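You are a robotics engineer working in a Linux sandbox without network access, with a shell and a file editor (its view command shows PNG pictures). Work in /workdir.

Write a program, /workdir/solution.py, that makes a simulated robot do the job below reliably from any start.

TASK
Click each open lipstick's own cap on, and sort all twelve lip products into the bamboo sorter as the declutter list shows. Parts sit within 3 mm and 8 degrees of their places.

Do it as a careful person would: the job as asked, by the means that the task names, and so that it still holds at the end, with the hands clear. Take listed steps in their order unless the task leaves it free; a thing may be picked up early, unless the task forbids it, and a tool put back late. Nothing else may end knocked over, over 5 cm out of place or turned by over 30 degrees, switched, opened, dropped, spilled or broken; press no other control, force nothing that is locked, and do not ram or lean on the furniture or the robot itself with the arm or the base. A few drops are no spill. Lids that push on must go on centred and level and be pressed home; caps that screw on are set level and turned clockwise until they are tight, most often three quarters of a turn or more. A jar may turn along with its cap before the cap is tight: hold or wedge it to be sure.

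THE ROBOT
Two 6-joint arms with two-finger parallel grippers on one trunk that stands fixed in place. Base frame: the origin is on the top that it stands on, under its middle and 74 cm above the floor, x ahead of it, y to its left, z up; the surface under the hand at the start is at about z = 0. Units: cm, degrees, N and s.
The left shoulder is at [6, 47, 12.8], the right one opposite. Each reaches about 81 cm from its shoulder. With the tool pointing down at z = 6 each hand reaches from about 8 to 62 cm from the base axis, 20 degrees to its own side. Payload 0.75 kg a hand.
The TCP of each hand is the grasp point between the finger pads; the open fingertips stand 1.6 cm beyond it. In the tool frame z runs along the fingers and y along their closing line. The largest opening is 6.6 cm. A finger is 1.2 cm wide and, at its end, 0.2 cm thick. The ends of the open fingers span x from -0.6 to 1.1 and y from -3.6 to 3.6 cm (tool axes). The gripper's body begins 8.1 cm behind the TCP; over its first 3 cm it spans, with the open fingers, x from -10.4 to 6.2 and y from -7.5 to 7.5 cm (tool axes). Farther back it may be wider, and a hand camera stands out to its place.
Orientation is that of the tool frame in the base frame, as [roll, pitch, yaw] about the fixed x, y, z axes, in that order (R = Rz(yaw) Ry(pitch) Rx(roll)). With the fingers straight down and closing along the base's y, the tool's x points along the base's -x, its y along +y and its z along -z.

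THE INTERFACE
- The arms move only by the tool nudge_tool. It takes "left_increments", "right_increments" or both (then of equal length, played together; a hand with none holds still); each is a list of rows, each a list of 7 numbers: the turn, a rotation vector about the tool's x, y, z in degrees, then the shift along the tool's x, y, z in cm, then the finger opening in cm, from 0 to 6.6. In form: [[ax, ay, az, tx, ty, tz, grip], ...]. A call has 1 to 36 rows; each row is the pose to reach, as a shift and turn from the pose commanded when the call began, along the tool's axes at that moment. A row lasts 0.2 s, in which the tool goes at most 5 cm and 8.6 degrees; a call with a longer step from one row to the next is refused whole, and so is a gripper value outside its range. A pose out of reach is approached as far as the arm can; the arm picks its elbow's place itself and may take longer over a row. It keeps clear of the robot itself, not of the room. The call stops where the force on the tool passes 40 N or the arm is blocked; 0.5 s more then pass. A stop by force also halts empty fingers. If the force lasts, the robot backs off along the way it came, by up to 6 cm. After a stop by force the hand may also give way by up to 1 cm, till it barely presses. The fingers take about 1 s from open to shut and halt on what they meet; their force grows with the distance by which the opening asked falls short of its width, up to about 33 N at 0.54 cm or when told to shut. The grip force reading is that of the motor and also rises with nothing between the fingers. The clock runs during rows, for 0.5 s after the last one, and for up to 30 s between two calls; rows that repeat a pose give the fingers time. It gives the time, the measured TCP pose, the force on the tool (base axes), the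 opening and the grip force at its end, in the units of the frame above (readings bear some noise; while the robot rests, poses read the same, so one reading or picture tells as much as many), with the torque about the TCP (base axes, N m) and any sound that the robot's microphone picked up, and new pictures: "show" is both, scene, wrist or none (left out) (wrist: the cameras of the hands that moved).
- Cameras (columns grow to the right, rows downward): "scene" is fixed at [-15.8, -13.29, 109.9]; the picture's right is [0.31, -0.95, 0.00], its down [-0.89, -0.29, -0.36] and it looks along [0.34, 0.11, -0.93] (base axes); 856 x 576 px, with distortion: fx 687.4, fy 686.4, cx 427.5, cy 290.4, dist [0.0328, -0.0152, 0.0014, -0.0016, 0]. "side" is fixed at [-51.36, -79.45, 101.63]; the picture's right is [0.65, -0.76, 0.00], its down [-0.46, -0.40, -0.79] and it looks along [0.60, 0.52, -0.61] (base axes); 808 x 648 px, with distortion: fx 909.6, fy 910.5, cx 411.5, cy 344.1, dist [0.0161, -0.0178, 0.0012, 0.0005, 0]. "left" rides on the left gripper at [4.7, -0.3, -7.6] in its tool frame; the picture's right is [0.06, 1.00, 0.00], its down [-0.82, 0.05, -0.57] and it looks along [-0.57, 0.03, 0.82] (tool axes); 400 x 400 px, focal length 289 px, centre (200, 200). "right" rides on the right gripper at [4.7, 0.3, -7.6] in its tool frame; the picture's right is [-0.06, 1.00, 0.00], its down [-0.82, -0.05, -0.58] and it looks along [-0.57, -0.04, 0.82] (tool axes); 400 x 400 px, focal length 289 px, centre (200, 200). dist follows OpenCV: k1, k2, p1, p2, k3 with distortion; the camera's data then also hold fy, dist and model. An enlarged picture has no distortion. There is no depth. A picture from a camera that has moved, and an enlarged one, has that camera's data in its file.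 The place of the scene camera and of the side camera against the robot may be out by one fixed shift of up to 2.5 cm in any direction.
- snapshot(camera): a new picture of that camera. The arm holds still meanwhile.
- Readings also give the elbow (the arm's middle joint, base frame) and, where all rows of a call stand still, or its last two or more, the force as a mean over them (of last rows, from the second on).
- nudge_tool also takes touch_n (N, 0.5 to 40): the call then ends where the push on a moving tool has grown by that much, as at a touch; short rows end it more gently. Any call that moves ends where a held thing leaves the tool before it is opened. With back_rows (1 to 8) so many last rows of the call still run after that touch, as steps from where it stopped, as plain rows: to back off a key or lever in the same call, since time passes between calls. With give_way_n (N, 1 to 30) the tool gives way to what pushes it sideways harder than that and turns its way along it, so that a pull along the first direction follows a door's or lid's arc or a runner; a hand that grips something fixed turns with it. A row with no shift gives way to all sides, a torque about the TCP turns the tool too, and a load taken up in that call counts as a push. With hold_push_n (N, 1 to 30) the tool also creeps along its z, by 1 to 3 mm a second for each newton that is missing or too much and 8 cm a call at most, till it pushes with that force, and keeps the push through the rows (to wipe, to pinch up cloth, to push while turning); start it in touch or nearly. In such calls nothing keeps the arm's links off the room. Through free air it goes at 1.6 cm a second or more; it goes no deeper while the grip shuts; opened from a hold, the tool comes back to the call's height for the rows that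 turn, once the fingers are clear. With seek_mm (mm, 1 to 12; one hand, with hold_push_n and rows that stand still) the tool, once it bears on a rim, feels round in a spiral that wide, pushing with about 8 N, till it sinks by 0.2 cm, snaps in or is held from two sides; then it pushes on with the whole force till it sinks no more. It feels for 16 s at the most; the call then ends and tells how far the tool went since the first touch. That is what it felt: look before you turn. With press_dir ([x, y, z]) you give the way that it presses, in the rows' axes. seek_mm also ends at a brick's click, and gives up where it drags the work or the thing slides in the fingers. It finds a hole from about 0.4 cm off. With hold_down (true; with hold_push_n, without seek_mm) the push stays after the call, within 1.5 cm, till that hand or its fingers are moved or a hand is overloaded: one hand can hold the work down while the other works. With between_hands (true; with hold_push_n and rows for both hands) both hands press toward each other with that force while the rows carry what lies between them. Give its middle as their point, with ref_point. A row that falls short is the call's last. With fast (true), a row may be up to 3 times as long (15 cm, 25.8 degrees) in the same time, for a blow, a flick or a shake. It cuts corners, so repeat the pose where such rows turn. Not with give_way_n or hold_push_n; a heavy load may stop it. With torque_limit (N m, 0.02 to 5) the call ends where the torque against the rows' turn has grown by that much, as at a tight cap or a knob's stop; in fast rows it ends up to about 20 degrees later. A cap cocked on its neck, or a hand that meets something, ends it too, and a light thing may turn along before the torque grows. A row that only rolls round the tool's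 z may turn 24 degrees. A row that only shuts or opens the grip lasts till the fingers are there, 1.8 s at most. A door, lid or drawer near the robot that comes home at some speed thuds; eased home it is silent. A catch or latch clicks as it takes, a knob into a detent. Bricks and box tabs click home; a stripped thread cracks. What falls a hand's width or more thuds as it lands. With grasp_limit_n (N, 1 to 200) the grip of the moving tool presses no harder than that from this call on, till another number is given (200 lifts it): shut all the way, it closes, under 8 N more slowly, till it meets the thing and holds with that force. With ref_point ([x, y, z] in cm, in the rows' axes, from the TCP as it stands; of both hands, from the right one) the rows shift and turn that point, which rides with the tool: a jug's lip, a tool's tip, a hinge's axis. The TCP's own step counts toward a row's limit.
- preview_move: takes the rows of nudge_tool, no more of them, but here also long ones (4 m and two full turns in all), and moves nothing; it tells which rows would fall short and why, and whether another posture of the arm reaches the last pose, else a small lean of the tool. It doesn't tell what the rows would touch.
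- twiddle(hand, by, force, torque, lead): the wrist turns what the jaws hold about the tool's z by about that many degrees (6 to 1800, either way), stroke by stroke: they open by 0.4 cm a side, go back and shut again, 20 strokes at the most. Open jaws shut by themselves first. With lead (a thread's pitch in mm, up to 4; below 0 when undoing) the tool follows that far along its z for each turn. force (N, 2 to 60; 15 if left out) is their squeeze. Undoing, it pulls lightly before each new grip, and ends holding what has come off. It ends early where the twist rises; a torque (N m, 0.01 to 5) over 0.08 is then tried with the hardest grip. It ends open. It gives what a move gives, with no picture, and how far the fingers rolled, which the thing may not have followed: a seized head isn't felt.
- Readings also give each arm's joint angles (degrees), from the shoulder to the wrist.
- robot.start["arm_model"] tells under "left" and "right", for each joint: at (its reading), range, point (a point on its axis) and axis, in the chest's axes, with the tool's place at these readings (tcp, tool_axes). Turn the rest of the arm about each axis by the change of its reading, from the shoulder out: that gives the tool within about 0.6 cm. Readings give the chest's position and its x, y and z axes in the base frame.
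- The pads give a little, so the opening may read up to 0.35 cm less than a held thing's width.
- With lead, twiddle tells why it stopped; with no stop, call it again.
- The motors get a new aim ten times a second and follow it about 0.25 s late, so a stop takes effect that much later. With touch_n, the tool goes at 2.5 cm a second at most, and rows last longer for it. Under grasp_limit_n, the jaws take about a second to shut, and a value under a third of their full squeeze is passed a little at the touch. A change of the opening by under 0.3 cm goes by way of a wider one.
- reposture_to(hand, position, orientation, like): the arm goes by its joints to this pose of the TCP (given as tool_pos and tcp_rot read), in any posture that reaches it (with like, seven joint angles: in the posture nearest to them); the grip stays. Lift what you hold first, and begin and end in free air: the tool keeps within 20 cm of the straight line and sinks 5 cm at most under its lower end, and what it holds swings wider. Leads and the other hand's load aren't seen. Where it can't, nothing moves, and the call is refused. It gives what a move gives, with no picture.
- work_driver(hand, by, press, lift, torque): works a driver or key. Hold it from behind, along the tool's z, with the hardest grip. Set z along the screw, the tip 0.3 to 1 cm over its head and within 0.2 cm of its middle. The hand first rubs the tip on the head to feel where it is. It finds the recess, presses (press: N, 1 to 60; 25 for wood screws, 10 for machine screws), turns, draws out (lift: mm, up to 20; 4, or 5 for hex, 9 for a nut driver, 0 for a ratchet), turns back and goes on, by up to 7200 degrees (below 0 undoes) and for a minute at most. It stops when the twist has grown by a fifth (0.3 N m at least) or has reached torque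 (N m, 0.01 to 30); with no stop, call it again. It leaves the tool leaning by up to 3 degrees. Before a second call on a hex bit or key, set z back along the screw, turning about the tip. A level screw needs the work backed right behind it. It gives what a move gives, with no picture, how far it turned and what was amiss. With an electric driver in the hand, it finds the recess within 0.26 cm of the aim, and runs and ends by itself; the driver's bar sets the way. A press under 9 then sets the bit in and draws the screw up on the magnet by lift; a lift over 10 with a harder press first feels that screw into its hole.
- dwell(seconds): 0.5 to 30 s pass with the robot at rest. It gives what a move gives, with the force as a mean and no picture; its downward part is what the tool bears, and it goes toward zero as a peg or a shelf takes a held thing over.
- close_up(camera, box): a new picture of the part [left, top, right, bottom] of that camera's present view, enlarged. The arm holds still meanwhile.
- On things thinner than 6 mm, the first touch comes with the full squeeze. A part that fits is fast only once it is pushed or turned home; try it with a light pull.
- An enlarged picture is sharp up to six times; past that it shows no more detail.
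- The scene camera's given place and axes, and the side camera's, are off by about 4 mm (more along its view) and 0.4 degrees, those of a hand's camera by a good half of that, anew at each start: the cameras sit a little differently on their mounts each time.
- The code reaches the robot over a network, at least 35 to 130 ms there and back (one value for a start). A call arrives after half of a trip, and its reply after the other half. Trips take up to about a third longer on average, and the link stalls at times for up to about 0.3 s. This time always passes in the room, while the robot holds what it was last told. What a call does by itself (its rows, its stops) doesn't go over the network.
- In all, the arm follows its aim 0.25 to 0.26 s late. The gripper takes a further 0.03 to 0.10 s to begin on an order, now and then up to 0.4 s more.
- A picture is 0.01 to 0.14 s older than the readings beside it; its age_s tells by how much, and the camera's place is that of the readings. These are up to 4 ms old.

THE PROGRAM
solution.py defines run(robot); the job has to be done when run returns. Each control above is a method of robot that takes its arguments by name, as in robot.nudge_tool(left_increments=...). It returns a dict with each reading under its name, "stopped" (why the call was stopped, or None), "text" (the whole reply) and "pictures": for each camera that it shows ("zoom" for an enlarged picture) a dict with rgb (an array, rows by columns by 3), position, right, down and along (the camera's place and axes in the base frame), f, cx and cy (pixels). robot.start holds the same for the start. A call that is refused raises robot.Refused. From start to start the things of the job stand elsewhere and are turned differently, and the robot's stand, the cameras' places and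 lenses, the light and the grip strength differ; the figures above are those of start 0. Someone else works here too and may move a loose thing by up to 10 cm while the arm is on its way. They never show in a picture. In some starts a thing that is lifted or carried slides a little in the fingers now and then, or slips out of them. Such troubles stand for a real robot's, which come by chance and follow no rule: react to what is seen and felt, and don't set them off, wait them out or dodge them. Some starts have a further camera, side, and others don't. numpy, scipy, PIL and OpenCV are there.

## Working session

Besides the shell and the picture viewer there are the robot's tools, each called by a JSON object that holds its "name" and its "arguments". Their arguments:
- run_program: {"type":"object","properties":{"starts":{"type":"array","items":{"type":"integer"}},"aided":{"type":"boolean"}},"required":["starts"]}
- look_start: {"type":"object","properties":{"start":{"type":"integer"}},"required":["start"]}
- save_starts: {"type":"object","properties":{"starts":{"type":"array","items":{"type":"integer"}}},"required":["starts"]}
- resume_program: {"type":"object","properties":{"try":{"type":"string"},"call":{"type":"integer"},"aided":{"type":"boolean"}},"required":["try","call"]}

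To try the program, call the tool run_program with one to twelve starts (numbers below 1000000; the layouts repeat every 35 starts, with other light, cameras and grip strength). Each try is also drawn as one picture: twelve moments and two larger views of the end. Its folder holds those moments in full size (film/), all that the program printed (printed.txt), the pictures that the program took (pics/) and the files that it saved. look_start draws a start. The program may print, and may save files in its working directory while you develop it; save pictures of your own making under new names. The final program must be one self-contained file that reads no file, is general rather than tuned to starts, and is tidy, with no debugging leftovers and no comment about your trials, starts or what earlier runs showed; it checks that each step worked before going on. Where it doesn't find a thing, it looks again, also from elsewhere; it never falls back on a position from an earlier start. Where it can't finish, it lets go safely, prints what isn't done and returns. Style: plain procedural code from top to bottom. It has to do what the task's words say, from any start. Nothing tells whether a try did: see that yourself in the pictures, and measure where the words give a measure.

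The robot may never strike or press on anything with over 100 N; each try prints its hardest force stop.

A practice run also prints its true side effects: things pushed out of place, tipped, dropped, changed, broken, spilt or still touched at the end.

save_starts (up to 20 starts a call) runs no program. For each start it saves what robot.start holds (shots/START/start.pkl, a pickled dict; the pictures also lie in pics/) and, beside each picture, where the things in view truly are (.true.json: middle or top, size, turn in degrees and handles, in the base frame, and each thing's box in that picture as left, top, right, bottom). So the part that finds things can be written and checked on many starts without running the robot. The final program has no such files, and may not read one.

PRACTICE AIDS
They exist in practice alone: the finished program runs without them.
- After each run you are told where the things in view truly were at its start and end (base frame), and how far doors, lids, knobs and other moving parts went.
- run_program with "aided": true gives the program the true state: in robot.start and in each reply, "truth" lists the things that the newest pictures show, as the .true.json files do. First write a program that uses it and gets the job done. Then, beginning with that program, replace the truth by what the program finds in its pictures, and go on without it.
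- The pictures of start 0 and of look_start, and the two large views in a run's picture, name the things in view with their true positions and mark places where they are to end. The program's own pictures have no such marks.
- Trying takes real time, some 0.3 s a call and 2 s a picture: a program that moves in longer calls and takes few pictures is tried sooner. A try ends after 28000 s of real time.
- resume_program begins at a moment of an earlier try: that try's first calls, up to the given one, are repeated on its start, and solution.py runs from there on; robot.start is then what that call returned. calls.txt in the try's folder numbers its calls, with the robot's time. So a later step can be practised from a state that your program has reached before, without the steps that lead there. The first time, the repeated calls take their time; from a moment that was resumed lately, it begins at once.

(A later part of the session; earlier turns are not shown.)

```bash
cd /workdir; cat src/30_vision.py src/40_fixtures.py src/45_shapes.py
```

```text
# ---------------------------------------------------------------------------
# Pictures and the fitting of outlines to them
# ---------------------------------------------------------------------------

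def given_pose(picture):
    axes = np.c_[picture['right'], picture['down'], picture['along']]
    return pose(Rotation.from_matrix(axes).as_matrix(), picture['position'])


def make_view(rgb, camera_pose, f, cx, cy):
    """A pinhole picture. 'log' is its logarithm, in which shade is only an offset."""
    return {'rgb': rgb, 'log': np.log(rgb.astype(np.float32) + 6), 'pose': camera_pose, 'f': f,
            'centre': np.array([cx - 0.5, cy - 0.5]), 'hidden': np.zeros(rgb.shape[:2], bool),
            'scale': f * max(-camera_pose[2, 2], 0.3) / camera_pose[2, 3]}  # about so many pixels per cm on the table


def project(view, points):
    local = (points - view['pose'][:3, 3]) @ view['pose'][:3, :3]
    return view['f'] * local[..., :2] / np.maximum(local[..., 2:], 0.1) + view['centre']


def sight_line(view, pixel):
    xy = (np.asarray(pixel) - view['centre']) / view['f']
    return np.concatenate([xy, np.ones_like(xy[..., :1])], -1) @ view['pose'][:3, :3].T


def at_height(view, pixel, z):
    line = sight_line(view, pixel)
    return view['pose'][:3, 3] + line * (z - view['pose'][2, 3]) / line[..., 2:]


def pixels_per_cm(view, point):
    return view['f'] / max((point - view['pose'][:3, 3]) @ view['pose'][:3, 2], 1.0)


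def sample(image, pixels):
    """Bilinear lookup, zero outside of the image; the last axis holds the channels."""
    count = pixels.size // 2
    padded = np.zeros((count // 1024 + 1, 1024, 2), np.float32)
    padded.reshape(-1, 2)[:count] = pixels.reshape(-1, 2)
    values = cv2.remap(image, padded, None, cv2.INTER_LINEAR)
    values = values.reshape(padded.size // 2, -1)
    return values[:count].reshape(*pixels.shape[:-1], values.shape[1])


def in_sight(view, pixels):
    height, width = view['hidden'].shape
    column = np.clip(pixels[..., 0], 0, width - 1).astype(int)
    row = np.clip(pixels[..., 1], 0, height - 1).astype(int)
    return ((pixels > 2) & (pixels < [width - 3, height - 3])).all(-1) & ~view['hidden'][row, column]


def paint(image, pixels, value):
    cv2.fillConvexPoly(image, cv2.convexHull(np.clip(pixels, -9000, 9000).astype(np.int32)), value)


def gradients(view):
    if 'gradients' not in view:
        smooth = cv2.GaussianBlur(view['log'], (0, 0), 0.9)
        view['gradients'] = [cv2.Sobel(smooth, cv2.CV_32F, dx, 1 - dx, scale=1 / 8) for dx in (1, 0)]
    return view['gradients']


def edge_field(view, blur):
    """Edge directions as doubled angles, with a strength that saturates, spread over blur pixels."""
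    gx, gy = gradients(view)
    field = np.dstack([(gx * gx - gy * gy).sum(2), (2 * gx * gy).sum(2)])
    field /= norm(field, axis=2, keepdims=True) + 0.035 ** 2
    field[view['hidden']] = 0
    return cv2.GaussianBlur(field, (0, 0), blur) * max(1.0, 0.7 * blur)


def drawn(view, outline):
    """Pixels and unit normals of an outline, given as rows of a point and its tangent."""
    pixels = project(view, outline[..., :3])
    along = unit(project(view, outline[..., :3] + 0.01 * outline[..., 3:6]) - pixels)
    return pixels, np.stack([along[..., 1], -along[..., 0]], -1)


def edge_support(field, pixels, normals):
    seen = sample(field, pixels)
    nx, ny = normals[..., 0], normals[..., 1]
    return seen[..., 0] * (nx * nx - ny * ny) + seen[..., 1] * 2 * nx * ny


def slide_onto_edges(view, outline, span):
    """The shift across the line of sight, of up to span, that brings the outline onto the most edges."""
    scale = pixels_per_cm(view, outline[:, :3].mean(0))
    blur = max(1.5, span * scale / 16)
    steps = np.arange(-16, 17) * span / 16
    shifts = np.stack(np.meshgrid(steps, steps), -1).reshape(-1, 2)
    pixels, normals = drawn(view, outline[::1 + len(outline) // 250])
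    support = edge_support(edge_field(view, blur), pixels + scale * shifts[:, None], normals).mean(1)
    return view['pose'][:3, :2] @ shifts[(support * (1 - 0.15 * (norm(shifts, axis=1) / span) ** 2)).argmax()]


def fit_edges(view, draw, spread, reaches):
    """Moves the outline draw(x) onto the nearest edges, from x = 0 with a prior of that spread.

    Returns x, the share of the visible outline that lies on an edge, the number of visible
    points and the information matrix of x.
    """
    gx, gy = gradients(view)
    x, prior = np.zeros(len(spread)), np.diag(1 / np.asarray(spread, float) ** 2)
    for reach in reaches:
        pixels, normals = draw(x)
        seen = in_sight(view, pixels)
        if seen.sum() < 8:
            return x, 0.0, 0, prior
        pixels, normals = pixels[seen], normals[seen]
        slope = np.stack([((draw(x + 1e-3 * step)[0][seen] - pixels) * normals).sum(1) * 1e3
                          for step in np.eye(len(x))], 1)
        steps = np.linspace(-reach, reach, 33)
        probes = pixels[:, None] + steps[:, None] * normals[:, None]
        dx, dy, nx, ny = sample(gx, probes), sample(gy, probes), normals[:, None, :1], normals[:, None, 1:]
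        across = norm(dx * nx + dy * ny, axis=2) - 0.7 * norm(dx * ny - dy * nx, axis=2)
        across *= in_sight(view, probes)
        peaks = np.zeros_like(across)
        peaks[:, 1:-1] = across[:, 1:-1] * (across[:, 1:-1] >= np.maximum(across[:, :-2], across[:, 2:]))
        best = (np.sqrt(np.maximum(peaks, 0)) * np.exp(-(steps / reach) ** 2)).argmax(1)
        offset, strength = steps[best], np.clip(peaks[np.arange(len(best)), best] / 0.04, 0, 1)
        change = np.zeros(len(x))
        for scale in (1.0, 0.5, 0.3, 0.25, 0.25):
            weight = strength / (1 + ((offset - slope @ change) / (scale * reach)) ** 2)
            information = slope.T @ (weight[:, None] * slope) + prior
            change = np.linalg.solve(information, slope.T @ (weight * offset) - prior @ x)
        x = x + change
    on_edge = (np.abs(offset - slope @ change) < 0.5 * reaches[-1]) & (strength > 0.3)
    return x, on_edge.mean(), len(offset), information


def circle(centre, radius, count):
    angle = np.linspace(0, 2 * np.pi, count, endpoint=False)
    c, s, zero = np.cos(angle), np.sin(angle), np.zeros(count)
    return np.c_[centre + radius * np.c_[c, s, zero], -s, c, zero]


def segment(a, b, step):
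    a, b = np.asarray(a, float), np.asarray(b, float)
    count = max(2, int(norm(b - a) / step))
    return np.c_[a + np.outer((np.arange(count) + 0.5) / count, b - a), np.tile(unit(b - a), (count, 1))]


def rectangle(centre, half_x, half_y, step):
    corners = np.asarray(centre) + np.array([[1, -1, 0], [1, 1, 0], [-1, 1, 0], [-1, -1, 0]]) * [half_x, half_y, 0]
    return np.vstack([segment(corners[i - 1], corners[i], step) for i in range(4)])


def placed(T, outline):
    return np.c_[carry(T, outline[:, :3]), outline[:, 3:6] @ T[:3, :3].T]


# ---------------------------------------------------------------------------
# The sorter, the rack, the tray and the list
# ---------------------------------------------------------------------------

SORTER_TOP, RACK_TOP, RACK_FLOOR, TRAY_RIM, TRAY_FLOOR = 3.0, 2.2, 0.7, 1.4, 0.4
FOOTPRINT = {'sorter': (8.2, 19.5), 'rack': (7.5, 9.0), 'tray': (8.9, 9.9)}  # half sizes
TABLE = np.array([[-2, -1.3], [39, 59]])  # its middle and half size, from the sorter
SECTION_NAMES = ('KEEP', 'MAYBE', 'GIVE AWAY')
PRODUCT_NAMES = {'slim': 'slim lipstick', 'wide': 'wide lipstick', 'pot': 'balm pot', 'gloss': 'gloss'}
SECTIONS = (12.8, 0.0, -12.8)  # along the sorter's y
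HOLLOW_FLOOR = {'slim': 1.0, 'wide': 1.0, 'pot': 2.1, 'gloss': 2.2}
HOLLOWS = {'slim': (5.6, 3.0), 'wide': (5.6, -3.0), 'pot': (0.7, 0.0), 'gloss': (-3.8, 0.0)}
MOUTH = {'slim': 0.82, 'wide': 1.12, 'pot': 1.97}
RACK_HOLES = [((u, v), 'slim' if size == 's' else 'wide')
              for u, row in ((5.2, 'swsw'), (0, 'wssw'), (-5.2, 'swws'))
              for v, size in zip((6.9, 2.3, -2.3, -6.9), row)]
SHEET = pose(ry(-60 * DEG), [0, 0, 0])  # x up the sheet, y to its left, from the middle of its foot
COLUMNS = (13.7, 0.0, -13.7)
ICONS = {'slim': (20.8, 4.05, (0.7, 0.25)), 'wide': (15.3, 4.05, (0.6, 0.5)),  # a coloured patch: up, left, half size
         'pot': (9.45, 4.05, (0.3, 1.0)), 'gloss': (3.65, 4.9, (0.25, 0.7))}


def sorter_outline(step):
    parts = [rectangle([0, 0, SORTER_TOP], 8.2, 19.5, 2 * step)]
    for middle in SECTIONS:
        for kind, radius in MOUTH.items():
            u, v = HOLLOWS[kind]
            parts.append(circle([u, middle + v, SORTER_TOP], radius, int(10 * radius / step)))
        parts.append(rectangle([HOLLOWS['gloss'][0], middle, SORTER_TOP], 1.0, 4.8, step))
        parts.append(rectangle([-6.68, middle, SORTER_TOP], 1.09, 5.92, step))
    for v in (6.5, 6.3, -6.3, -6.5):
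        parts.append(segment([8, v, SORTER_TOP], [-8, v, SORTER_TOP], step))
    return np.vstack(parts)


def rack_outline(step):
    holes = [circle([u, v, RACK_TOP], MOUTH[kind], int(10 * MOUTH[kind] / step)) for (u, v), kind in RACK_HOLES]
    return np.vstack(holes + [rectangle([0, 0, RACK_TOP], 7.5, 9.0, step)])


def tray_outline(step):
    return rectangle([0, 0, TRAY_RIM], 8.9, 9.9, step / 2)


def list_outline(step):
    parts = [rectangle([14.85, 0, 0], 14.85, 21, step)]
    for middle in COLUMNS:
        parts += [rectangle([13.3, middle, 0], 12.6, 6.5, step),
                  segment([22.7, middle - 6.5, 0], [22.7, middle + 6.5, 0], step),
                  rectangle([19.7, middle + 4.05, 0], 2.35, 0.55, step / 2),
                  rectangle([14.3, middle + 4.05, 0], 2.1, 0.87, step / 2),
                  rectangle([9.4, middle + 4.05, 0], 0.72, 1.55, step / 2),
                  rectangle([3.65, middle + 4.05, 0], 0.6, 2.2, step / 2)]
    return placed(SHEET, np.vstack(parts))


def base_plate_outline(eye):
    """The outer edges of the arms' octagonal base plates, as seen from the eye."""
    parts = []
    for side, angle in itertools.product(SIDES, range(-135, 136, 45)):
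        out, along = rz(angle * DEG)[:, 0], rz(angle * DEG)[:, 1]
        middle = SHOULDER[side] * [1, 1, 0] + 10.2 * out
        middle[2] = 0 if (eye - middle) @ out > 0 else 0.85
        parts.append(segment(middle - 3.8 * along, middle + 3.8 * along, 0.4))
    return np.vstack(parts)


FIXTURES = {  # outline, and the stretch of x, y and yaw in which to search
    'sorter': (sorter_outline, (18, 48), (-14, 18), (-30, 30)),
    'rack': (rack_outline, (20, 50), (20, 52), (-180, 180)),
    'tray': (tray_outline, (18, 52), (-46, -14), (-90, 90)),
    'list': (list_outline, (34, 62), (-18, 16), (-24, 24)),
}


def search_fixture(view, name):
    """The fixture's pose on the table, and the share of its outline that the picture bears out."""
    outline, xs, ys, yaws = FIXTURES[name]
    grid = np.stack(np.meshgrid(np.arange(*xs, 0.5), np.arange(*ys, 0.5), 0), -1).reshape(-1, 1, 3)
    middle = grid.mean((0, 1))
    scale = pixels_per_cm(view, middle)
    field, coarse, found = edge_field(view, 0.25 * scale), outline(2.0), []
    camera = view['pose'][:3, :3]
    local_grid = (grid @ camera).astype(np.float32)
    for yaw in np.arange(*yaws, 3.0 if name == 'rack' else 2.0):
        turned = placed(flat(0, 0, yaw), coarse)
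        normals = drawn(view, placed(pose(np.eye(3), middle), turned))[1].astype(np.float32)
        local = local_grid + ((turned[:, :3] - view['pose'][:3, 3]) @ camera).astype(np.float32)
        pixels = np.stack([local[..., i] / local[..., 2] * float(view['f']) + float(view['centre'][i])
                           for i in (0, 1)], -1)
        scores = edge_support(field, pixels, normals).mean(1)
        found.append((scores.max(), *grid[scores.argmax(), 0, :2], yaw))
    fits = [fit_fixture(view, name, flat(*start[1:]), 0.6 * scale) for start in sorted(found)[-4:]]
    return max(fits, key=lambda fit: fit[1])


def fit_fixture(view, name, start, reach):
    outline = FIXTURES[name][0](0.5)

    def moved(x):
        return start @ flat(*x)

    x, share, count, _ = fit_edges(view, lambda x: drawn(view, placed(moved(x), outline)), [2, 2, 5],
                                   np.geomspace(max(reach, 2.5), 2.5, 5))
    return moved(x), share * min(1, count / (0.5 * len(outline)))


def fit_camera(view, outline, spread, reach):
    """The camera's pose from a known outline, with the share on edges, count and information."""
    def draw(x):
        return drawn(dict(view, pose=view['pose'] @ twist(x)), outline)

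    x, share, count, information = fit_edges(view, draw, spread, np.geomspace(reach, 2, 6))
    return view['pose'] @ twist(x), share, count, information


# ---------------------------------------------------------------------------
# The shapes of the things
# ---------------------------------------------------------------------------

# Round things from the foot up: height, radius, and whether the stretch above has the thing's colour.
PROFILES = {
    'open slim': [(0, 0.695, 1), (4.22, 0.695, 0), (4.4, 0.695, 0), (4.4, 0.52, 0),
                  (7.38, 0.52, 0), (7.38, 0.47, 1), (8.03, 0.27, 1)],
    'open wide': [(0, 0.985, 1), (3.17, 0.985, 0), (3.35, 0.985, 0), (3.35, 0.765, 0),
                  (6.0, 0.765, 0), (6.0, 0.72, 1), (6.55, 0.45, 1)],
    'slim cap': [(0, 0.695, 1), (0.24, 0.695, 1), (4.13, 0.695, 1)],
    'wide cap': [(0, 0.99, 1), (0.24, 0.99, 1), (3.72, 0.99, 1)],
    'slim': [(0, 0.695, 1), (4.25, 0.695, 0), (4.55, 0.695, 1), (4.8, 0.695, 1), (8.7, 0.695, 1)],
    'wide': [(0, 0.985, 1), (3.25, 0.985, 0), (3.55, 0.99, 1), (3.82, 0.99, 1), (7.3, 0.99, 1)],
    'pot': [(0, 1.785, 0), (1.15, 1.785, 1), (2.15, 1.785, 1)],
}
GLOSS = np.array([4.56, 0.82, 0.82])  # half of its size; it lies along x, cap first
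HEIGHT = {'open slim': 8.3, 'open wide': 6.8, 'slim cap': 4.2, 'wide cap': 3.8,
          'slim': 8.8, 'wide': 7.4, 'pot': 2.4, 'gloss': 1.7}
CAP_SEAT = {'open slim': 4.58, 'open wide': 3.6}


def radius(shape):
    return GLOSS[1] if shape == 'gloss' else PROFILES[shape][0][1]


def middle(shape, T):
    return carry(T, UP * HEIGHT[shape] / 2)


def bounds(shape, T, margin=0.0):
    """The corners of a box round the thing."""
    half = np.array([GLOSS[0] if shape == 'gloss' else radius(shape), radius(shape), HEIGHT[shape] / 2])
    return carry(T, CORNERS * (half + margin) + UP * half[2])


def overshoot(*excesses):
    """The signed distance from a box or cylinder, given how far points exceed each of its limits."""
    outside = np.sqrt(sum(np.maximum(excess, 0) ** 2 for excess in excesses))
    return outside + np.minimum(functools.reduce(np.maximum, excesses), 0)


def box_distance(points, half):
    return overshoot(*(np.abs(points[..., i]) - half[i] for i in range(3)))


def distance(shape, points):
    """From points in the thing's frame to its surface; below zero inside."""
    if shape == 'gloss':
        return box_distance(points - UP * GLOSS[2], GLOSS)
    heights, radii, _ = zip(*PROFILES[shape])
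    x, y, z = np.moveaxis(points, -1, 0)
    return overshoot(np.sqrt(x * x + y * y) - np.interp(z, heights, radii), np.abs(z - heights[-1] / 2) - heights[-1] / 2)


def round_edges(profile, eye, step):
    parts = [circle([0, 0, z], r, int(6.3 * r / step) + 4) for z, r, _ in profile]
    for (z0, r0, _), (z1, r1, _) in zip(profile, profile[1:]):
        cosine = (r0 + (r1 - r0) / max(z1 - z0, 1e-6) * (eye[2] - z0)) / norm(eye[:2])
        if z1 - z0 > 0.3 and abs(cosine) < 0.98:
            for sign in (1, -1):
                out = rz(azimuth(eye) * DEG + sign * np.arccos(cosine))[:, 0]
                parts.append(segment(r0 * out + z0 * UP, r1 * out + z1 * UP, step))
    return np.vstack(parts)


def gloss_edges(step):
    corners = CORNERS * GLOSS + UP * GLOSS[2]
    joint = corners[4:] * [0, 1, 1] + [1.25, 0, 0]
    return np.vstack([segment(a, b, step if a[0] == b[0] else 2 * step) for group in (corners, joint)
                      for a, b in itertools.combinations(group, 2) if (a != b).sum() == 1])


def outline_of(shape, T, eye, step):
    """The edges of a thing at T that the eye sees, less those that are sunk in a hollow."""
    local_eye = carry(inv(T), eye)
    edges = gloss_edges(step) if shape == 'gloss' else round_edges(PROFILES[shape], local_eye, step)
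    rays = edges[:, None, :3] + unit(local_eye - edges[:, None, :3]) * np.geomspace(0.08, 10, 24)[:, None]
    edges = edges[distance(shape, rays).min(1) > -0.012]
    if shape == 'gloss':  # the liquid shows through its clear body
        edges = np.vstack([edges, rectangle([-1.62, 0, 1.48], 2.65, 0.67, 1.5 * step)])
    edges = placed(T, edges)
    return edges[edges[:, 2] > ground(T[:3, 3]) - 0.3] if sunk(T) else edges


def patches_of(shape, T, eye):
    """Points that the eye should see in the thing's colour, and points on or round it that it should not."""
    centre, local_eye = UP * HEIGHT[shape] / 2, carry(inv(T), eye)
    size = norm(bounds(shape, np.eye(4))[0] - centre) + 0.6
    across = np.linalg.svd((centre - local_eye)[None])[2][1:]
    steps = np.arange(-size, size, 0.33)
    plane = centre + np.stack(np.meshgrid(steps, steps), -1).reshape(-1, 2) @ across
    plane = plane[distance(shape, plane[:, None] + unit(plane - local_eye)[:, None] * steps[::3, None]).min(1) < 0.8]
    rays = plane[:, None] + unit(plane - local_eye)[:, None] * np.arange(-size, size, 0.2)[:, None]
    gaps = distance(shape, rays)
    least, each = gaps.min(1), np.arange(len(rays))
    points = rays[each, np.where(least < 0, (gaps < 0).argmax(1), gaps.argmin(1))]
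    profile = PROFILES.get(shape, [(0, 0, 1)])
    stretch = np.maximum(np.searchsorted([ring[0] for ring in profile], points[:, 2]) - 1, 0)
    coloured = np.array([ring[2] for ring in profile], bool)[stretch]
    points = carry(T, points)
    shown = points[:, 2] > (ground(T[:3, 3]) if sunk(T) else -9)
    inside = shown & (least < -0.1)
    return points[inside & coloured], points[inside & ~coloured | shown & (least > 0.15) & (least < 0.5)]


def ground(points):
    """The height of the table, or of the fixture that stands there."""
    height = np.zeros(np.shape(points)[:-1])
    for name, top in (('tray', TRAY_FLOOR), ('rack', RACK_TOP), ('sorter', SORTER_TOP)):
        over = (np.abs(carry(inv(W[name]), points)[..., :2]) < FOOTPRINT[name]).all(-1)
        height = np.where(over, top, height)
    return height


def sunk(T):
    return upright(T) and T[2, 3] < ground(T[:3, 3]) - 0.45


def upright(T):
    return T[2, 2] > 0.8
```

```bash
cd /workdir; cat src/50_calibration.py src/55_finding.py src/80_job.py
```

```text
# ---------------------------------------------------------------------------
# Cameras and their calibration
# ---------------------------------------------------------------------------

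CALIBRATION_SPREAD = np.array([1.5, 1.5, 1.5, 2.5, 2.5, 1.5,  # joint offsets
                               0.01, 0.7, 0.7, 0.5, 0.7, 0.01,  # bending
                               0.25, 0.25, 0.25, 0.2, 0.2, 0.2,  # the camera on its mount
                               0.15, 0.15, 0.03])  # the shoulder against the table


def camera_on_tool(side, calibration=None):
    return W['mount'][side] @ twist((W['calibration'][side] if calibration is None else calibration)[12:18])


def hand_view(side, around=None, least=67):
    """A picture from the hand's camera, enlarged to the given points if there are any."""
    if around is None:
        picture = call('snapshot', camera=side)['pictures'][side]
    else:
        pixels = project({'pose': tool(side) @ camera_on_tool(side), **W['lens'][side]}, np.asarray(around)).clip(0, 400)
        size = np.clip(np.ptp(pixels, axis=0).max(), least, 400)
        corner = np.clip((pixels.min(0) + pixels.max(0) - size) / 2, 0, 400 - size)
        picture = call('close_up', camera=side, box=[int(v) for v in (*corner, *(corner + size))])['pictures']['zoom']
    W['read'][side] = given_pose(picture) @ inv(W['mount'][side])
    view = make_view(picture['rgb'], tool(side) @ camera_on_tool(side), picture['f'], picture['cx'], picture['cy'])
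    view.update(camera=side, read=W['read'][side], tool=tool(side))
    for sign, (near, far) in itertools.product((1, -1), ((1.65, -1), (-1, -4.5))):
        finger = np.vstack([finger_section(z, W['width'][side]) for z in (near, far)]) * [1, sign, 1]
        hide(view, carry(view['tool'], finger))
    return view


def hide(view, points):
    """Marks the part of the picture that a body with these corners covers."""
    paint(view['hidden'].view(np.uint8), project(view, points), 1)


def room_view(camera, around=None, detail=18):
    """A picture from a fixed camera. Round given points it is pieced together at detail pixels per cm."""
    camera_pose = W['room_pose'][camera]
    lens = {'pose': camera_pose, **W['lens'][camera]}
    size = lens['size']
    if around is None:
        picture = call('close_up', camera=camera, box=[0, 0, *size.tolist()])['pictures']['zoom']
        return dict(make_view(picture['rgb'], camera_pose, picture['f'], picture['cx'], picture['cy']), camera=camera)
    pixels = np.clip(project(lens, np.asarray(around, float)), 0, size)
    low, high = pixels.min(0), pixels.max(0)
    zoom = np.clip(detail / pixels_per_cm(lens, np.mean(around, 0)), 1, 6)
    counts = np.maximum(1, np.ceil((high - low) * zoom / size - 0.15)).astype(int)
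    cell = (high - low) / counts
    f, centre = lens['f'] * zoom, (lens['centre'] - low) * zoom
    rgb = np.zeros((*np.ceil((high - low) * zoom).astype(int)[::-1], 3), np.uint8)
    covered = np.zeros(rgb.shape[:2], bool)
    for index in itertools.product(*map(range, counts)):
        box = np.clip([low + cell * index - 5, low + cell * (np.array(index) + 1) + 5], 0, size)
        picture = call('close_up', camera=camera, box=box.round().astype(int).ravel().tolist())['pictures']['zoom']
        k = f / picture['f']
        affine = np.c_[k * np.eye(2), centre - 0.5 - k * (np.array([picture['cx'], picture['cy']]) - 0.5)]
        inside = cv2.warpAffine(np.full(picture['rgb'].shape[:2], 255, np.uint8), affine, rgb.shape[1::-1]) == 255
        rgb[inside] = cv2.warpAffine(picture['rgb'], affine, rgb.shape[1::-1], flags=cv2.INTER_CUBIC,
                                     borderMode=cv2.BORDER_REPLICATE)[inside]
        covered |= inside
    return dict(make_view(rgb, camera_pose, f, *centre), camera=camera, hidden=~covered)


def place_room_camera(view, sorter):
    """Fits a fixed camera to the base plates and the sorter together; returns the poses of camera and sorter."""
    plates, outline = base_plate_outline(view['pose'][:3, 3]), sorter_outline(0.5)
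    scale = pixels_per_cm(view, sorter[:3, 3])
    steps = np.arange(-3.5, 3.6, 0.25)
    shifts = np.stack(np.meshgrid(steps, steps, 0), -1).reshape(-1, 1, 3)
    support = edge_support(edge_field(view, 0.2 * scale), project(view, plates[:, :3] - shifts), drawn(view, plates)[1])
    shift = shifts[support.mean(1).argmax(), 0]
    camera, sorter = shifted(view['pose'], shift), shifted(sorter, shift)

    def draw(x):
        return drawn(dict(view, pose=camera @ twist(x[:6])), np.vstack([plates, placed(sorter @ flat(*x[6:]), outline)]))

    x = fit_edges(view, draw, [0.4] * 3 + [2] * 6, np.geomspace(max(0.9 * scale, 3), 2, 8))[0]
    return camera @ twist(x[:6]), sorter @ flat(*x[6:])


def find_hand_camera(view, outline, span):
    """Searches turns of the camera of up to span degrees for the outline, then fits its pose."""
    field, sparse = edge_field(view, 2.5), outline[::3]
    angles = np.arange(-span, span + 0.1, 0.7)
    turns = Rotation.from_rotvec([[a, b, 0] for a in angles for b in angles], degrees=True).as_matrix()
    found = []
    for roll, nearer in itertools.product(np.linspace(-span, span, 7) * 0.6, np.linspace(-span, span, 3) / 8):
        camera = view['pose'] @ twist([0, 0, roll, 0, 0, nearer])
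        pixels, normals = drawn(dict(view, pose=camera), sparse)
        near = (np.abs(pixels - 200) < 260).all(1)
        local = carry(inv(camera), sparse[near, :3]) @ turns
        pixels = view['f'] * local[..., :2] / local[..., 2:] + view['centre']
        scores = edge_support(field, pixels, normals[near]).sum(1)
        found.append((scores.max(), camera @ pose(turns[scores.argmax()], 0)))
    starts = sorted(found, key=lambda item: item[0])[-2:]
    gradients(view)
    fits = [fit_camera(dict(view, pose=start), outline, [5, 5, 5, 3, 3, 3], 7) for _, start in starts]
    return max(fits, key=lambda fit: fit[1] * fit[2])


def finger_outline(opening):
    """The fingers' edges that stand out against the table, in the tool's frame."""
    tip, corner = np.array([-0.14, opening / 2, 1.6]), np.array([0.83, opening / 2, 1.6])
    edges = np.vstack([segment(tip, corner, 0.04), segment(tip, tip + [-1.31, 0.36, -3.6], 0.1),
                       segment(corner + [0, 0.2, 0], corner + [0.53, 1.33, -2.6], 0.1)])
    return np.vstack([edges, edges * [1, -1, 1, 1, -1, 1]])


def add_sighting(side, read, camera, information):
    """Notes where a hand's camera was found: in the room at these readings or, without any, on the tool."""
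    noise = inv(information) + np.diag([0.15, 0.15, 0.1, 0.04, 0.04, 0.04]) ** 2
    W['sightings'][side].append((read, camera, np.linalg.cholesky(inv(noise)).T))

    def residuals(calibration):
        out = [calibration / CALIBRATION_SPREAD]
        for read, camera, weight in W['sightings'][side]:
            carrier = np.eye(4) if read is None else true_pose(side, read, calibration)
            out.append(weight @ untwist(inv(camera) @ carrier @ camera_on_tool(side, calibration)))
        return np.concatenate(out)

    W['calibration'][side] = least_squares(residuals, W['calibration'][side], loss='soft_l1', f_scale=2.5, max_nfev=6).x


def sight_fingers(view):
    side, outline = view['camera'], finger_outline(W['width'][view['camera']])
    view = dict(view, pose=camera_on_tool(side), hidden=np.zeros_like(view['hidden']))
    view['pose'] = shifted(view['pose'], -slide_onto_edges(view, outline, 0.6))
    camera, share, _, information = fit_camera(view, outline, [0.4, 0.4, 0.4, 0.3, 0.3, 0.3], 8)
    if share > 0.5:
        add_sighting(side, None, camera, information / 4)


def sight_fixture(view, name, span):
    """Adds what a hand's picture shows of a fixture to the calibration. Tells whether it was found."""
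    camera, share, count, information = find_hand_camera(view, placed(W[name], FIXTURES[name][0](0.4)), span)
    found = share > 0.55 and count > 120
    if found:
        add_sighting(view['camera'], view['read'], camera, information / (1 if name == 'sorter' else 4))
    return found


# ---------------------------------------------------------------------------
# Finding the things
# ---------------------------------------------------------------------------

CLEAR, FAINT = 0.6, 0.3  # likeness


def read_list(view):
    """Makes the things from the list: each entry's icon gives the colour, its column the section."""
    W['paper'] = np.median(sample(view['rgb'], project(view, carry(W['list'] @ SHEET, [
        [up, column + 5.8, 0] for up in range(5, 22) for column in COLUMNS]))), 0)
    spread = np.stack(np.meshgrid(*[np.linspace(-1, 1, 5)] * 2, 0), -1).reshape(-1, 3)
    for (section, column), (kind, (up, left, half)) in itertools.product(enumerate(COLUMNS), ICONS.items()):
        points = carry(W['list'] @ SHEET, spread * [*half, 0] + [up, column + left, 0])
        colour = np.median(sample(view['rgb'], project(view, points)), 0)
        name = f'the {SECTION_NAMES[section]} {PRODUCT_NAMES[kind]}'
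        thing = {'name': name, 'shape': kind, 'kind': kind, 'section': section, 'colour': colour, 'pose': None, 'refuted': []}
        W['things'].append(thing)
        if kind in ('slim', 'wide'):
            cap = dict(thing, name=name + "'s cap", shape=kind + ' cap', refuted=[])
            thing.update(shape='open ' + kind, cap=cap)
            W['things'].append(cap)


def table_colour(view):
    """The bare table's colour in the picture, or None if too little of it shows."""
    height, width = view['hidden'].shape
    pixels = np.stack(np.meshgrid(np.linspace(3, width - 4, 50), np.linspace(3, height - 4, 50)), -1).reshape(-1, 2)
    low, high = at_height(view, pixels, 0), at_height(view, pixels, SORTER_TOP)
    bare = on_table(low) & (ground(low) + ground(high) == 0) & ~behind_list(view['pose'][:3, 3], low)
    colours = sample(view['rgb'], pixels[bare & in_sight(view, pixels) & (sight_line(view, pixels)[:, 2] < 0)])
    colours = colours[colours.max(1) > 60]
    return np.median(colours, 0) if len(colours) > 300 else None


def on_table(points):
    return (np.abs(carry(inv(W['sorter']), points)[..., :2] - TABLE[0]) < TABLE[1]).all(-1)


def note_colour_cast(view):
    colour = table_colour(view)
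    if colour is not None:
        W['table_colours'].setdefault(view['camera'], []).append(colour)


def tone(rgb):
    """Hue, as a complex number that is zero for the list's paper, and brightness."""
    rgb = np.asarray(rgb, np.float32) * (150 / W['paper']).astype(np.float32) + 10
    total = rgb.sum(-1)
    return rgb @ np.exp(2j * np.pi * np.arange(3) / 3).astype(np.complex64) / total, total


def colour_gap(hues, light, colour):
    """How far pixels are from a colour, which glare may make both brighter and paler."""
    hue, own_light = tone(colour)
    relative = hues * np.conj(hue) / abs(hue)
    palest = abs(hue) * np.clip(0.85 * own_light / light, 0.3, 1)
    darker = np.maximum(0.55 - light / own_light, 0)
    return np.sqrt(relative.imag ** 2 + 0.3 * (relative.real - np.clip(relative.real, palest, abs(hue))) ** 2 + 0.5 * darker ** 2)


def prepare_search(view):
    """Adds the layers in which things are searched for: tones, the gap to plain backgrounds, and edges."""
    colours = W['table_colours']
    reference, usual = colours['scene'][0], np.median(colours.get(view['camera'], colours['scene']), 0)
    present = table_colour(view)
    gain = reference / usual * (1 if present is None else np.clip(usual.sum() / present.sum(), 0.6, 1.6))
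    shrink = max(1.5 / view['scale'], 0.04)
    small = cv2.resize(view['rgb'], None, fx=shrink, fy=shrink, interpolation=cv2.INTER_AREA)
    backdrop = cv2.resize(cv2.medianBlur(small, 11), view['rgb'].shape[1::-1])
    hues, light = tone(cv2.GaussianBlur(view['rgb'], (0, 0), 1.0) * gain.astype(np.float32))
    backdrops = (0, tone(reference)[0]) + (() if view['camera'] in SIDES else (tone(backdrop * gain)[0],))
    plain = np.min([abs(hues - hue) for hue in backdrops], 0)
    view['tones'] = np.dstack([hues.real, hues.imag, light, plain]).astype(np.float32)
    view['field'] = edge_field(view, max(1, 0.09 * view['scale']))


def colour_match(view, thing, points):
    """From 0 to 1: how much better the thing's colour explains these points than the alternatives do."""
    real, imaginary, light, plain = np.moveaxis(sample(view['tones'], project(view, points)), -1, 0)
    gaps = {other['section']: colour_gap(real + 1j * imaginary, light + 1, other['colour'])
            for other in W['things'] if other['kind'] == thing['kind'] and 'cap' not in other['shape']}
    gap = gaps.pop(thing['section'])
    lead = np.min([plain, *gaps.values()], 0) - gap
    return np.exp(-(gap / 0.15) ** 2) * (0.5 + 0.5 * np.tanh(lead / 0.025))


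def behind_list(eye, points):
    sheet = inv(W['list'] @ SHEET)
    eye, points = carry(sheet, eye), carry(sheet, points)
    crossing = eye + (points - eye) * eye[2] / (eye[2] - points[..., 2:] + 1e-9)
    return (points[..., 2] * eye[2] < 0) & (np.abs(crossing[..., :2] - [14.85, 0]) < [15.5, 21.2]).all(-1)


def likeness(view, thing, T, shifts=np.zeros((1, 3))):
    """From 0 to 1: how much the picture looks like the thing, by colour and edges, for each shift of its pose."""
    def mean_in_sight(values, points):
        seen = in_sight(view, project(view, points))
        return (values * seen).sum(1) / np.maximum(seen.sum(1), 0.35 * seen.shape[1] + 1)

    eye = view['pose'][:3, 3]
    edges = outline_of(thing['shape'], T, eye, 0.3)
    coloured, other = (mean_in_sight(colour_match(view, thing, points + shifts[:, None]), points + shifts[:, None])
                       for points in patches_of(thing['shape'], T, eye))
    points = edges[:, :3] + shifts[:, None]
    support = edge_support(view['field'], project(view, points), drawn(view, edges)[1])
    outlined = mean_in_sight(0.6 * np.tanh(support / 0.2) + 0.4 * np.minimum(support / 0.8, 1), points)
    return np.sqrt(coloured) * (1 - 0.6 * other) * outlined


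def stances(shape, lying):
    """The ways in which a thing can rest on the origin, with its coloured part over it."""
    if shape == 'gloss':
        return [] if lying else [flat(0, 0, yaw) for yaw in range(0, 360, 6)]
    if not lying or shape == 'pot':
        return [] if lying else [np.eye(4)]
    level = pose(ry(90 * DEG), [-1.8 if 'open' in shape else -HEIGHT[shape] / 2, 0, radius(shape)])
    return [flat(0, 0, yaw) @ level for yaw in range(0, 360 if 'open' in shape else 180, 9)]


def seats(shape):
    """The poses in which a thing can sit in the sorter's or the rack's hollows."""
    kind = shape.replace('open ', '').replace(' cap', '')
    return ([hollow(kind, section) for section in range(3)]
            + [W['rack'] @ flat(u, v, 0, RACK_FLOOR) for (u, v), size in RACK_HOLES if size == kind])


def hollow(kind, section):
    u, v = HOLLOWS[kind]
    return W['sorter'] @ flat(u, v + SECTIONS[section], 90, HOLLOW_FLOOR[kind])


def plausibility(T):
    """How likely a loose thing is to be there: seldom lying, or on top of the sorter or the rack."""
    place = T[:3, 3]
    if sunk(T):
        return 1.0
    return (1.0 if upright(T) else 0.9) * (0.6 if ground(place) > TRAY_FLOOR else 1.0)


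def sightings_of(view, thing, lying):
    """The likeliest poses of a thing in the picture, each as (likeness, pose)."""
    shape, eye, turns = thing['shape'], view['pose'][:3, 3], stances(thing['shape'], lying)
    probes = view['spots'] + UP * (2 * radius(shape) if lying else HEIGHT[shape] - 0.2)
    busy = sample(view['busy'], project(view, probes))[:, 0] * ~behind_list(eye, probes)
    spots, probes, busy = (array[busy > 0.03] for array in (view['spots'], probes, busy))
    strength = colour_match(view, thing, probes)
    spots, probes, busy, strength = (array[strength > 0.25] for array in (spots, probes, busy, strength))
    if len(turns) == 1 and len(spots) and 'open' not in shape:
        rim = placed(pose(np.eye(3), 0.12 * UP), circle([0, 0, 0], radius(shape), 12))
        support = edge_support(view['field'], *drawn(view, rim + np.c_[probes, 0 * probes][:, None]))
        busy = np.tanh(support / 0.2).mean(1) / 5
    spots = spots[np.argsort(-strength * np.minimum(busy / 0.2, 1))[:2500 if len(turns) == 1 else 800]]
    cells = np.c_[spots[:, :2] // (0.15 * eye[2]), spots[:, 2]]
    found, firsts = [], np.sort(np.unique(cells, axis=0, return_index=True)[1])
    for cell in cells[firsts[:max(5, 60 // len(turns))]]:
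        near = spots[(cells == cell).all(1)]
        for stance in turns:
            scores = likeness(view, thing, shifted(stance, near[0]), near - near[0])
            found += [(scores[i], shifted(stance, near[i])) for i in np.argsort(-scores)[:20]]
    distinct = []
    for _, T in sorted(found, key=lambda item: -item[0])[:600]:
        if len(distinct) < 5 and all(norm(T[:3, 3] - other[:3, 3]) > 1.5 for other in distinct):
            distinct.append(T)
    poses = [fit_thing(view, shape, T, 0.25)[0] for T in distinct]
    if not lying:
        poses = [T for T in poses if all(norm(T[:2, 3] - seat[:2, 3]) > 1.2 for seat in seats(shape))] + seats(shape)
    return [(likeness(view, thing, T)[0] * plausibility(T), T) for T in poses]


def spine(shape, T):
    """Points along a thing's length."""
    if shape == 'gloss':
        return carry(T, np.outer(np.linspace(-3.8, 3.8, 9), [1, 0, 0]) + UP * GLOSS[2])
    return carry(T, np.outer(np.linspace(0.5, HEIGHT[shape] - 0.5, 9), UP))


def claimed(view, thing, T):
    """Whether the thing, at T, would be in the place of another one or in its part of the picture."""
    points = spine(thing['shape'], T)
    for other in W['things']:
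        if other is not thing and other['pose'] is not None:
            local, eye = carry(inv(other['pose']), points), carry(inv(other['pose']), view['pose'][:3, 3])
            gaps = distance(other['shape'], local[:, None] + unit(eye - local)[:, None] * np.arange(-9, 9.1, 0.5)[:, None])
            if gaps[:, 18].min() < 0.5 * radius(thing['shape']) or (gaps.min(1) < 0).mean() > 0.6:
                return True
    return False


def find_things(view, things):
    """Gives poses to those of the things that the picture shows, the clearest first."""
    prepare_search(view)
    view['busy'] = cv2.GaussianBlur(norm(view['field'], axis=2), (0, 0), 0.6 * view['scale'])
    spots = np.stack(np.meshgrid(np.arange(-8, 76, 0.25), np.arange(-66, 66, 0.25), 0), -1).reshape(-1, 3)
    spots[:, 2] = ground(spots)
    view['spots'] = spots[on_table(spots) & in_sight(view, project(view, spots + 2 * UP))]
    for stage, least in (((False,), CLEAR), ((False, True), FAINT)):
        for thing in W['things']:
            if thing['pose'] is not None:
                paint(view['busy'], project(view, bounds(thing['shape'], thing['pose'], -0.1)), 0)
        assign(view, [(score, T, thing) for thing in things if thing['pose'] is None for lying in stage
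                      if stances(thing['shape'], lying) for score, T in sightings_of(view, thing, lying)], least)


def assign(view, options, least):
    for score, T, thing in sorted(options, key=lambda option: -option[0]):
        refuted = any(norm(T[:3, 3] - place) < 1 for place in thing['refuted'])
        if score > least and thing['pose'] is None and not refuted and not claimed(view, thing, T):
            thing.update(pose=T, score=score)


def fit_shape(view, shape, T, frame, spread, reach):
    """Fits a pose to the picture's edges, by turns and shifts in a frame. Also gives the share of the outline on them."""
    scale = pixels_per_cm(view, middle(shape, T))
    outline = placed(inv(frame), outline_of(shape, T, view['pose'][:3, 3], max(0.06, 3 / scale)))
    x, share, count, _ = fit_edges(view, lambda x: drawn(view, placed(frame @ twist(x), outline)), spread,
                                   np.geomspace(max(reach * scale, 3), max(2, 0.035 * scale), 5))
    return frame @ twist(x) @ inv(frame) @ T, share * min(1, count / (0.3 * len(outline)))


def fit_thing(view, shape, T, reach):
    """Fits the pose of a thing that rests on something."""
    yaw = 0.01 if shape != 'gloss' and upright(T) else 4
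    return fit_shape(view, shape, T, pose(np.eye(3), middle(shape, T)), [0.01, 0.01, yaw, reach, reach, 0.001], reach)


# ---------------------------------------------------------------------------
# The job
# ---------------------------------------------------------------------------

def begin(robot):
    pictures = robot.start['pictures']
    W.update(robot=robot, read={}, width={}, things=[], table_colours={}, opening=dict.fromkeys(SIDES, OPEN),
             held=dict.fromkeys(SIDES), sightings={side: [] for side in SIDES},
             calibration={side: np.zeros(len(CALIBRATION_SPREAD)) for side in SIDES})
    remember(robot.start)
    W['aim'] = dict(W['read'])
    W['mount'] = {side: inv(W['read'][side]) @ given_pose(pictures[side]) for side in SIDES}
    W['room_pose'] = {camera: given_pose(pictures[camera]) for camera in ('scene', 'side') if camera in pictures}
    W['lens'] = {camera: {'f': picture['f'], 'centre': np.array([picture['cx'], picture['cy']]),
                          'size': np.array(picture['rgb'].shape[1::-1])} for camera, picture in pictures.items()}
    for side in SIDES:
        anchor(side)
        swing(side, [tucked(side, 0 if side == 'left' else -15)])


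def table_view(camera):
    return room_view(camera, [[x, y, z] for x in (-4, 66) for y in (-60, 60) for z in (0, 7)], 16)


def find_fixtures():
    view = room_view('scene')
    view['pose'], W['sorter'] = place_room_camera(view, search_fixture(view, 'sorter')[0])
    W['room_pose']['scene'] = view['pose']
    for name in ('rack', 'tray', 'list'):
        W[name] = search_fixture(view, name)[0]
    view = table_view('scene')
    view['pose'], W['sorter'] = place_room_camera(view, W['sorter'])
    W['room_pose']['scene'] = view['pose']
    for name in ('rack', 'tray', 'list'):
        W[name] = fit_fixture(view, name, W[name], 6)[0]
    note_colour_cast(view)
    return view


def calibrate_arm(side):
    """Looks at the sorter from several postures, to learn where hand and camera truly are."""
    sign, found = 1 if side == 'left' else -1, 0
    W['opening'][side] = 4.0
    for u, v, z, heading, tilt in ((-3, 14, 18, 80, 5), (-6, 11, 15, 35, 0), (1, 10, 15, 125, -5),
                                   (-2, 17, 14, 85, 25), (-9, 13, 20, 10, 0), (-3, 6, 15, 75, 15)):
        T = tool_pose(carry(W['sorter'], [u, sign * v, z]), -sign * heading, tilt)
        if strain(side, T) == np.inf or crowding(side, T, 4.0, ()) > 0:
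            continue
        travel(side, T)
        view = hand_view(side)
        if found < 2:
            sight_fingers(view)
            view['pose'] = tool(side) @ camera_on_tool(side)
        found += sight_fixture(view, 'sorter', 4 if found else 11)
        note_colour_cast(dict(view, pose=tool(side) @ camera_on_tool(side)))
        trace('calibration', side, found, W['calibration'][side])
    if side == 'left':
        for heading, shift in ((10, (-4, 0, 17)), (-70, (-1, 4, 17))):
            T = tool_pose(W['rack'][:3, 3] + shift, heading, 0)
            if strain(side, T) < np.inf and crowding(side, T, 4.0, ()) == 0:
                travel(side, T)
                found += sight_fixture(hand_view(side), 'rack', 4)
                trace('calibration', side, found, W['calibration'][side])
    park(side)
```

```bash
cd /workdir; cat exp.py dm.py offl.py solution.py build.sh; python3 dm.py 18 137 149; tail -40 runs/018_start0/log.txt
```

```text
from lib import *
import lib, pickle, time, os
np.set_printoptions(linewidth=220,suppress=True,precision=2)
LOG=open('log.txt','w');T0=time.time();N=[0,0];LAST={}
NAMES={('slim',0):'wine',('slim',1):'sand',('slim',2):'tangerine',('wide',0):'toffee',('wide',1):'magenta',('wide',2):'grape',('pot',0):'lemon',('pot',1):'blueberry',('pot',2):'lime',('gloss',0):'aqua',('gloss',1):'ruby',('gloss',2):'amber'}
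def short(t): return NAMES[t['kind'],t['section']]+'C'*('cap' in t['shape'])
def by(n): return next(t for t in W['things'] if short(t)==n)
def log(*a): print(f'[{N[1]}|{time.time()-T0:.0f}]',*[f'{x:.2f}' if isinstance(x,(float,np.floating)) else x for x in a],file=LOG,flush=True)
def keep(v,name): pickle.dump({k:x for k,x in v.items() if k not in('log','gradients','tones','field','busy','spots')},open(name+'.pkl','wb'))
def picture(name,view,pts):
    im=view['rgb'].copy();im[view['hidden']]=im[view['hidden']]//2+[60,0,60]
    for u in project(view,pts):
        if np.abs(u).max()<9000: cv2.circle(im,(int((u[0]+.5)*16),int((u[1]+.5)*16)),11,(0,255,255),-1,cv2.LINE_AA,4)
    os.makedirs('d',exist_ok=True);cv2.putText(im,f'{N[1]} {name}',(3,14),0,.5,(255,255,0));cv2.imwrite(f'd/{N[1]:04d}.jpg',im[:,:,::-1]);keep(view,f'd/{N[1]:04d}')
def trace(what,*a):
    if what in('locate','held'):
        t,view,T,score,share=a;view['T']=T;view['thing']={k:x for k,x in t.items() if k!='cap'};picture(f'{what} {short(t)} {score:.2f} {share:.2f}',view,outline_of(t['shape'],T,view['pose'][:3,3],.15)[:,:3])
        log(what,short(t),score,share,*((T[:3,3],'moved',T[:3,3]-t['pose'][:3,3]) if what=='locate' else ('change',untwist(pose(np.eye(3),-GRIP)@inv(view['tool'])@T@inv(t['in_hand'])@pose(np.eye(3),GRIP)))))
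    elif what=='hollow': picture('hollow',a[0],a[1][:,:3]);log(what,*a[2:])
    elif what=='plan':
        t,cost,side,hold,start=a;log('== plan',short(t),cost,side,*(() if hold is None else ('tilt',np.arcsin(hold[0,2])/DEG,'heading',azimuth(-start[:,0]),start[:3,3])))
    else: log(what,*a)
lib.trace=trace
_call=lib.call
def call(name,**k):
    N[1]+=1;r=_call(name,**k);LAST.clear();LAST.update(r)
    if r.get('stopped') or r.get('heard'): log('!!',name,r.get('stopped'),r.get('heard'))
    return r
lib.call=call
def save(name='W'): pickle.dump((N[1],{k:v for k,v in W.items() if k!='robot'}),open(name+'.pkl','wb'));log('saved',name)
def resume(robot,path):
    N[1],w=pickle.load(open('/workdir/runs/'+path,'rb'));W.update(w);W['robot']=robot;remember(robot.start)
def setup(robot):
    begin(robot);v=find_fixtures();read_list(v);find_things(v,W['things'])
    log(*[f"{short(t)}:{t.get('score',0):.2f}" for t in W['things']])
    for s in SIDES: calibrate_arm(s)
    save()
import sys,glob
from mont import mont
r=glob.glob(f'runs/{int(sys.argv[1]):03d}_*')[0];fs=sorted(glob.glob(r+'/d/*.jpg'))
if len(sys.argv)>2: fs=[f for f in fs if int(sys.argv[2])<=int(f[-8:-4])<=int(sys.argv[3])]
print(len(fs));mont(fs[:20],'v/a.png',5,1)
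import os,sys
os.makedirs('/tmp/o',exist_ok=True);os.chdir('/tmp/o');sys.path.insert(0,'/workdir')
from exp import *
import exp
exp.LOG=sys.stdout
def load(p): W.update(pickle.load(open('/workdir/runs/'+p,'rb'))[1])
def desc(p):
    cost,side,hold,start=p
    return 'none' if hold is None else f'{cost:.1f} {side} tilt {np.arcsin(hold[0,2])/DEG:.0f} hd {azimuth(-start[:,0]):.0f}'
import sys; sys.path.insert(0,'/workdir')
from exp import *
def run(robot):
    resume(robot,'013_start0/W.pkl')
    for n in ('toffee','sand','grape','magenta','tangerine','wine'):
        cap_lipstick(by(n));save(n)
#!/bin/bash
cd /workdir; cat src/[0-9]*.py > lib.py
6
[100|142] !! nudge_tool None snap
[100|142] push [-0.06  0.01 -0.05] 0.01
[101|144] push [-0.17  0.06 -0.  ] 0.17
[104|152] locate sand 0.60 0.74 [35.65 37.69  0.7 ] moved [-0.08  0.08 -0.  ]
[104|152] saved sand
[104|153] == plan grapeC 4.60 left tilt 30.00 heading -144.00 [17.32 27.49  4.16]
[106|161] locate grapeC 0.37 0.56 [17.16 27.56 -0.  ] moved [ 0.    0.18 -0.  ]
[108|164] locate grapeC 0.78 0.59 [17.11 27.55 -0.  ] moved [-0.05 -0.01 -0.  ]
[110|168] grip [ 0.08 -0.   -0.02] [ 0.03 -0.37  0.08]
[111|171] width 1.94
[113|175] held grapeC 0.79 0.88 change [ 0.31  2.17 -0.19 -0.04  0.01  0.14]
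[116|195] held grapeC 0.82 0.71 change [-0.35 -1.88  0.26 -0.19  0.01  0.35]
[116|195] askew [ 1.78 -0.44 -0.  ]
[118|201] held grapeC 0.83 0.76 change [ 0.01  0.1  -0.01 -0.    0.    0.  ]
[118|201] askew [-0.47 -0.52  0.  ]
[119|202] locate grape 0.81 0.63 [52.74 23.57  0.  ] moved [-0.18 -0.3   0.  ]
[124|219] held grapeC 0.81 0.74 change [-0.09  0.06  0.06  0.01  0.   -0.01]
[124|219] lined up [-0.04  0.06  0.03]
[125|221] locate grape 0.70 0.58 [52.76 23.62  0.  ] moved [0.02 0.05 0.  ]
[126|223] push [-0.08  0.04 -3.36] 0.03
[127|225] push [-0.1   0.04 -2.83] 0.00
[128|228] push [-0.03  0.09 -2.35] 0.00
[129|231] push [ 0.01  0.05 -1.81] 0.00
[130|232] push [-0.08  0.05 -1.3 ] 0.00
[131|234] push [ 0.01  0.04 -0.83] 0.00
[132|236] push [ 0.04  0.04 -0.33] 0.00
[133|238] push [0.02 0.04 0.02] 0.00
[134|240] !! nudge_tool None snap
[134|240] push [0.01 0.09 0.14] 0.09
[137|246] locate grape 0.85 0.60 [52.72 23.77  0.  ] moved [-0.03  0.2  -0.  ]
[137|246] saved grape
[137|247] == plan magentaC 1.25 left tilt -12.00 heading 12.00 [21.51 41.19  3.92]
[139|259] locate magentaC 0.97 0.88 [20.94 41.23 -0.  ] moved [-0.03  0.15 -0.  ]
[141|262] locate magentaC 0.95 0.88 [20.92 41.24 -0.  ] moved [-0.02  0.02 -0.  ]
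[143|267] grip [ 0.08  0.12 -0.04] [ 0.12  0.23 -0.03]
[144|269] width 1.90
[146|273] held magentaC 0.96 0.83 change [ 0.23  1.12  0.04 -0.04  0.02  0.15]
[148|289] held magentaC 0.89 0.88 change [-0.48 -0.96  0.05  0.05 -0.02 -0.07]
[148|289] askew [ 0.49 -0.01 -0.  ]
[149|290] locate magenta 0.04 0.42 [13.51  2.52  0.  ] moved [-0.18  0.21  0.  ]
```

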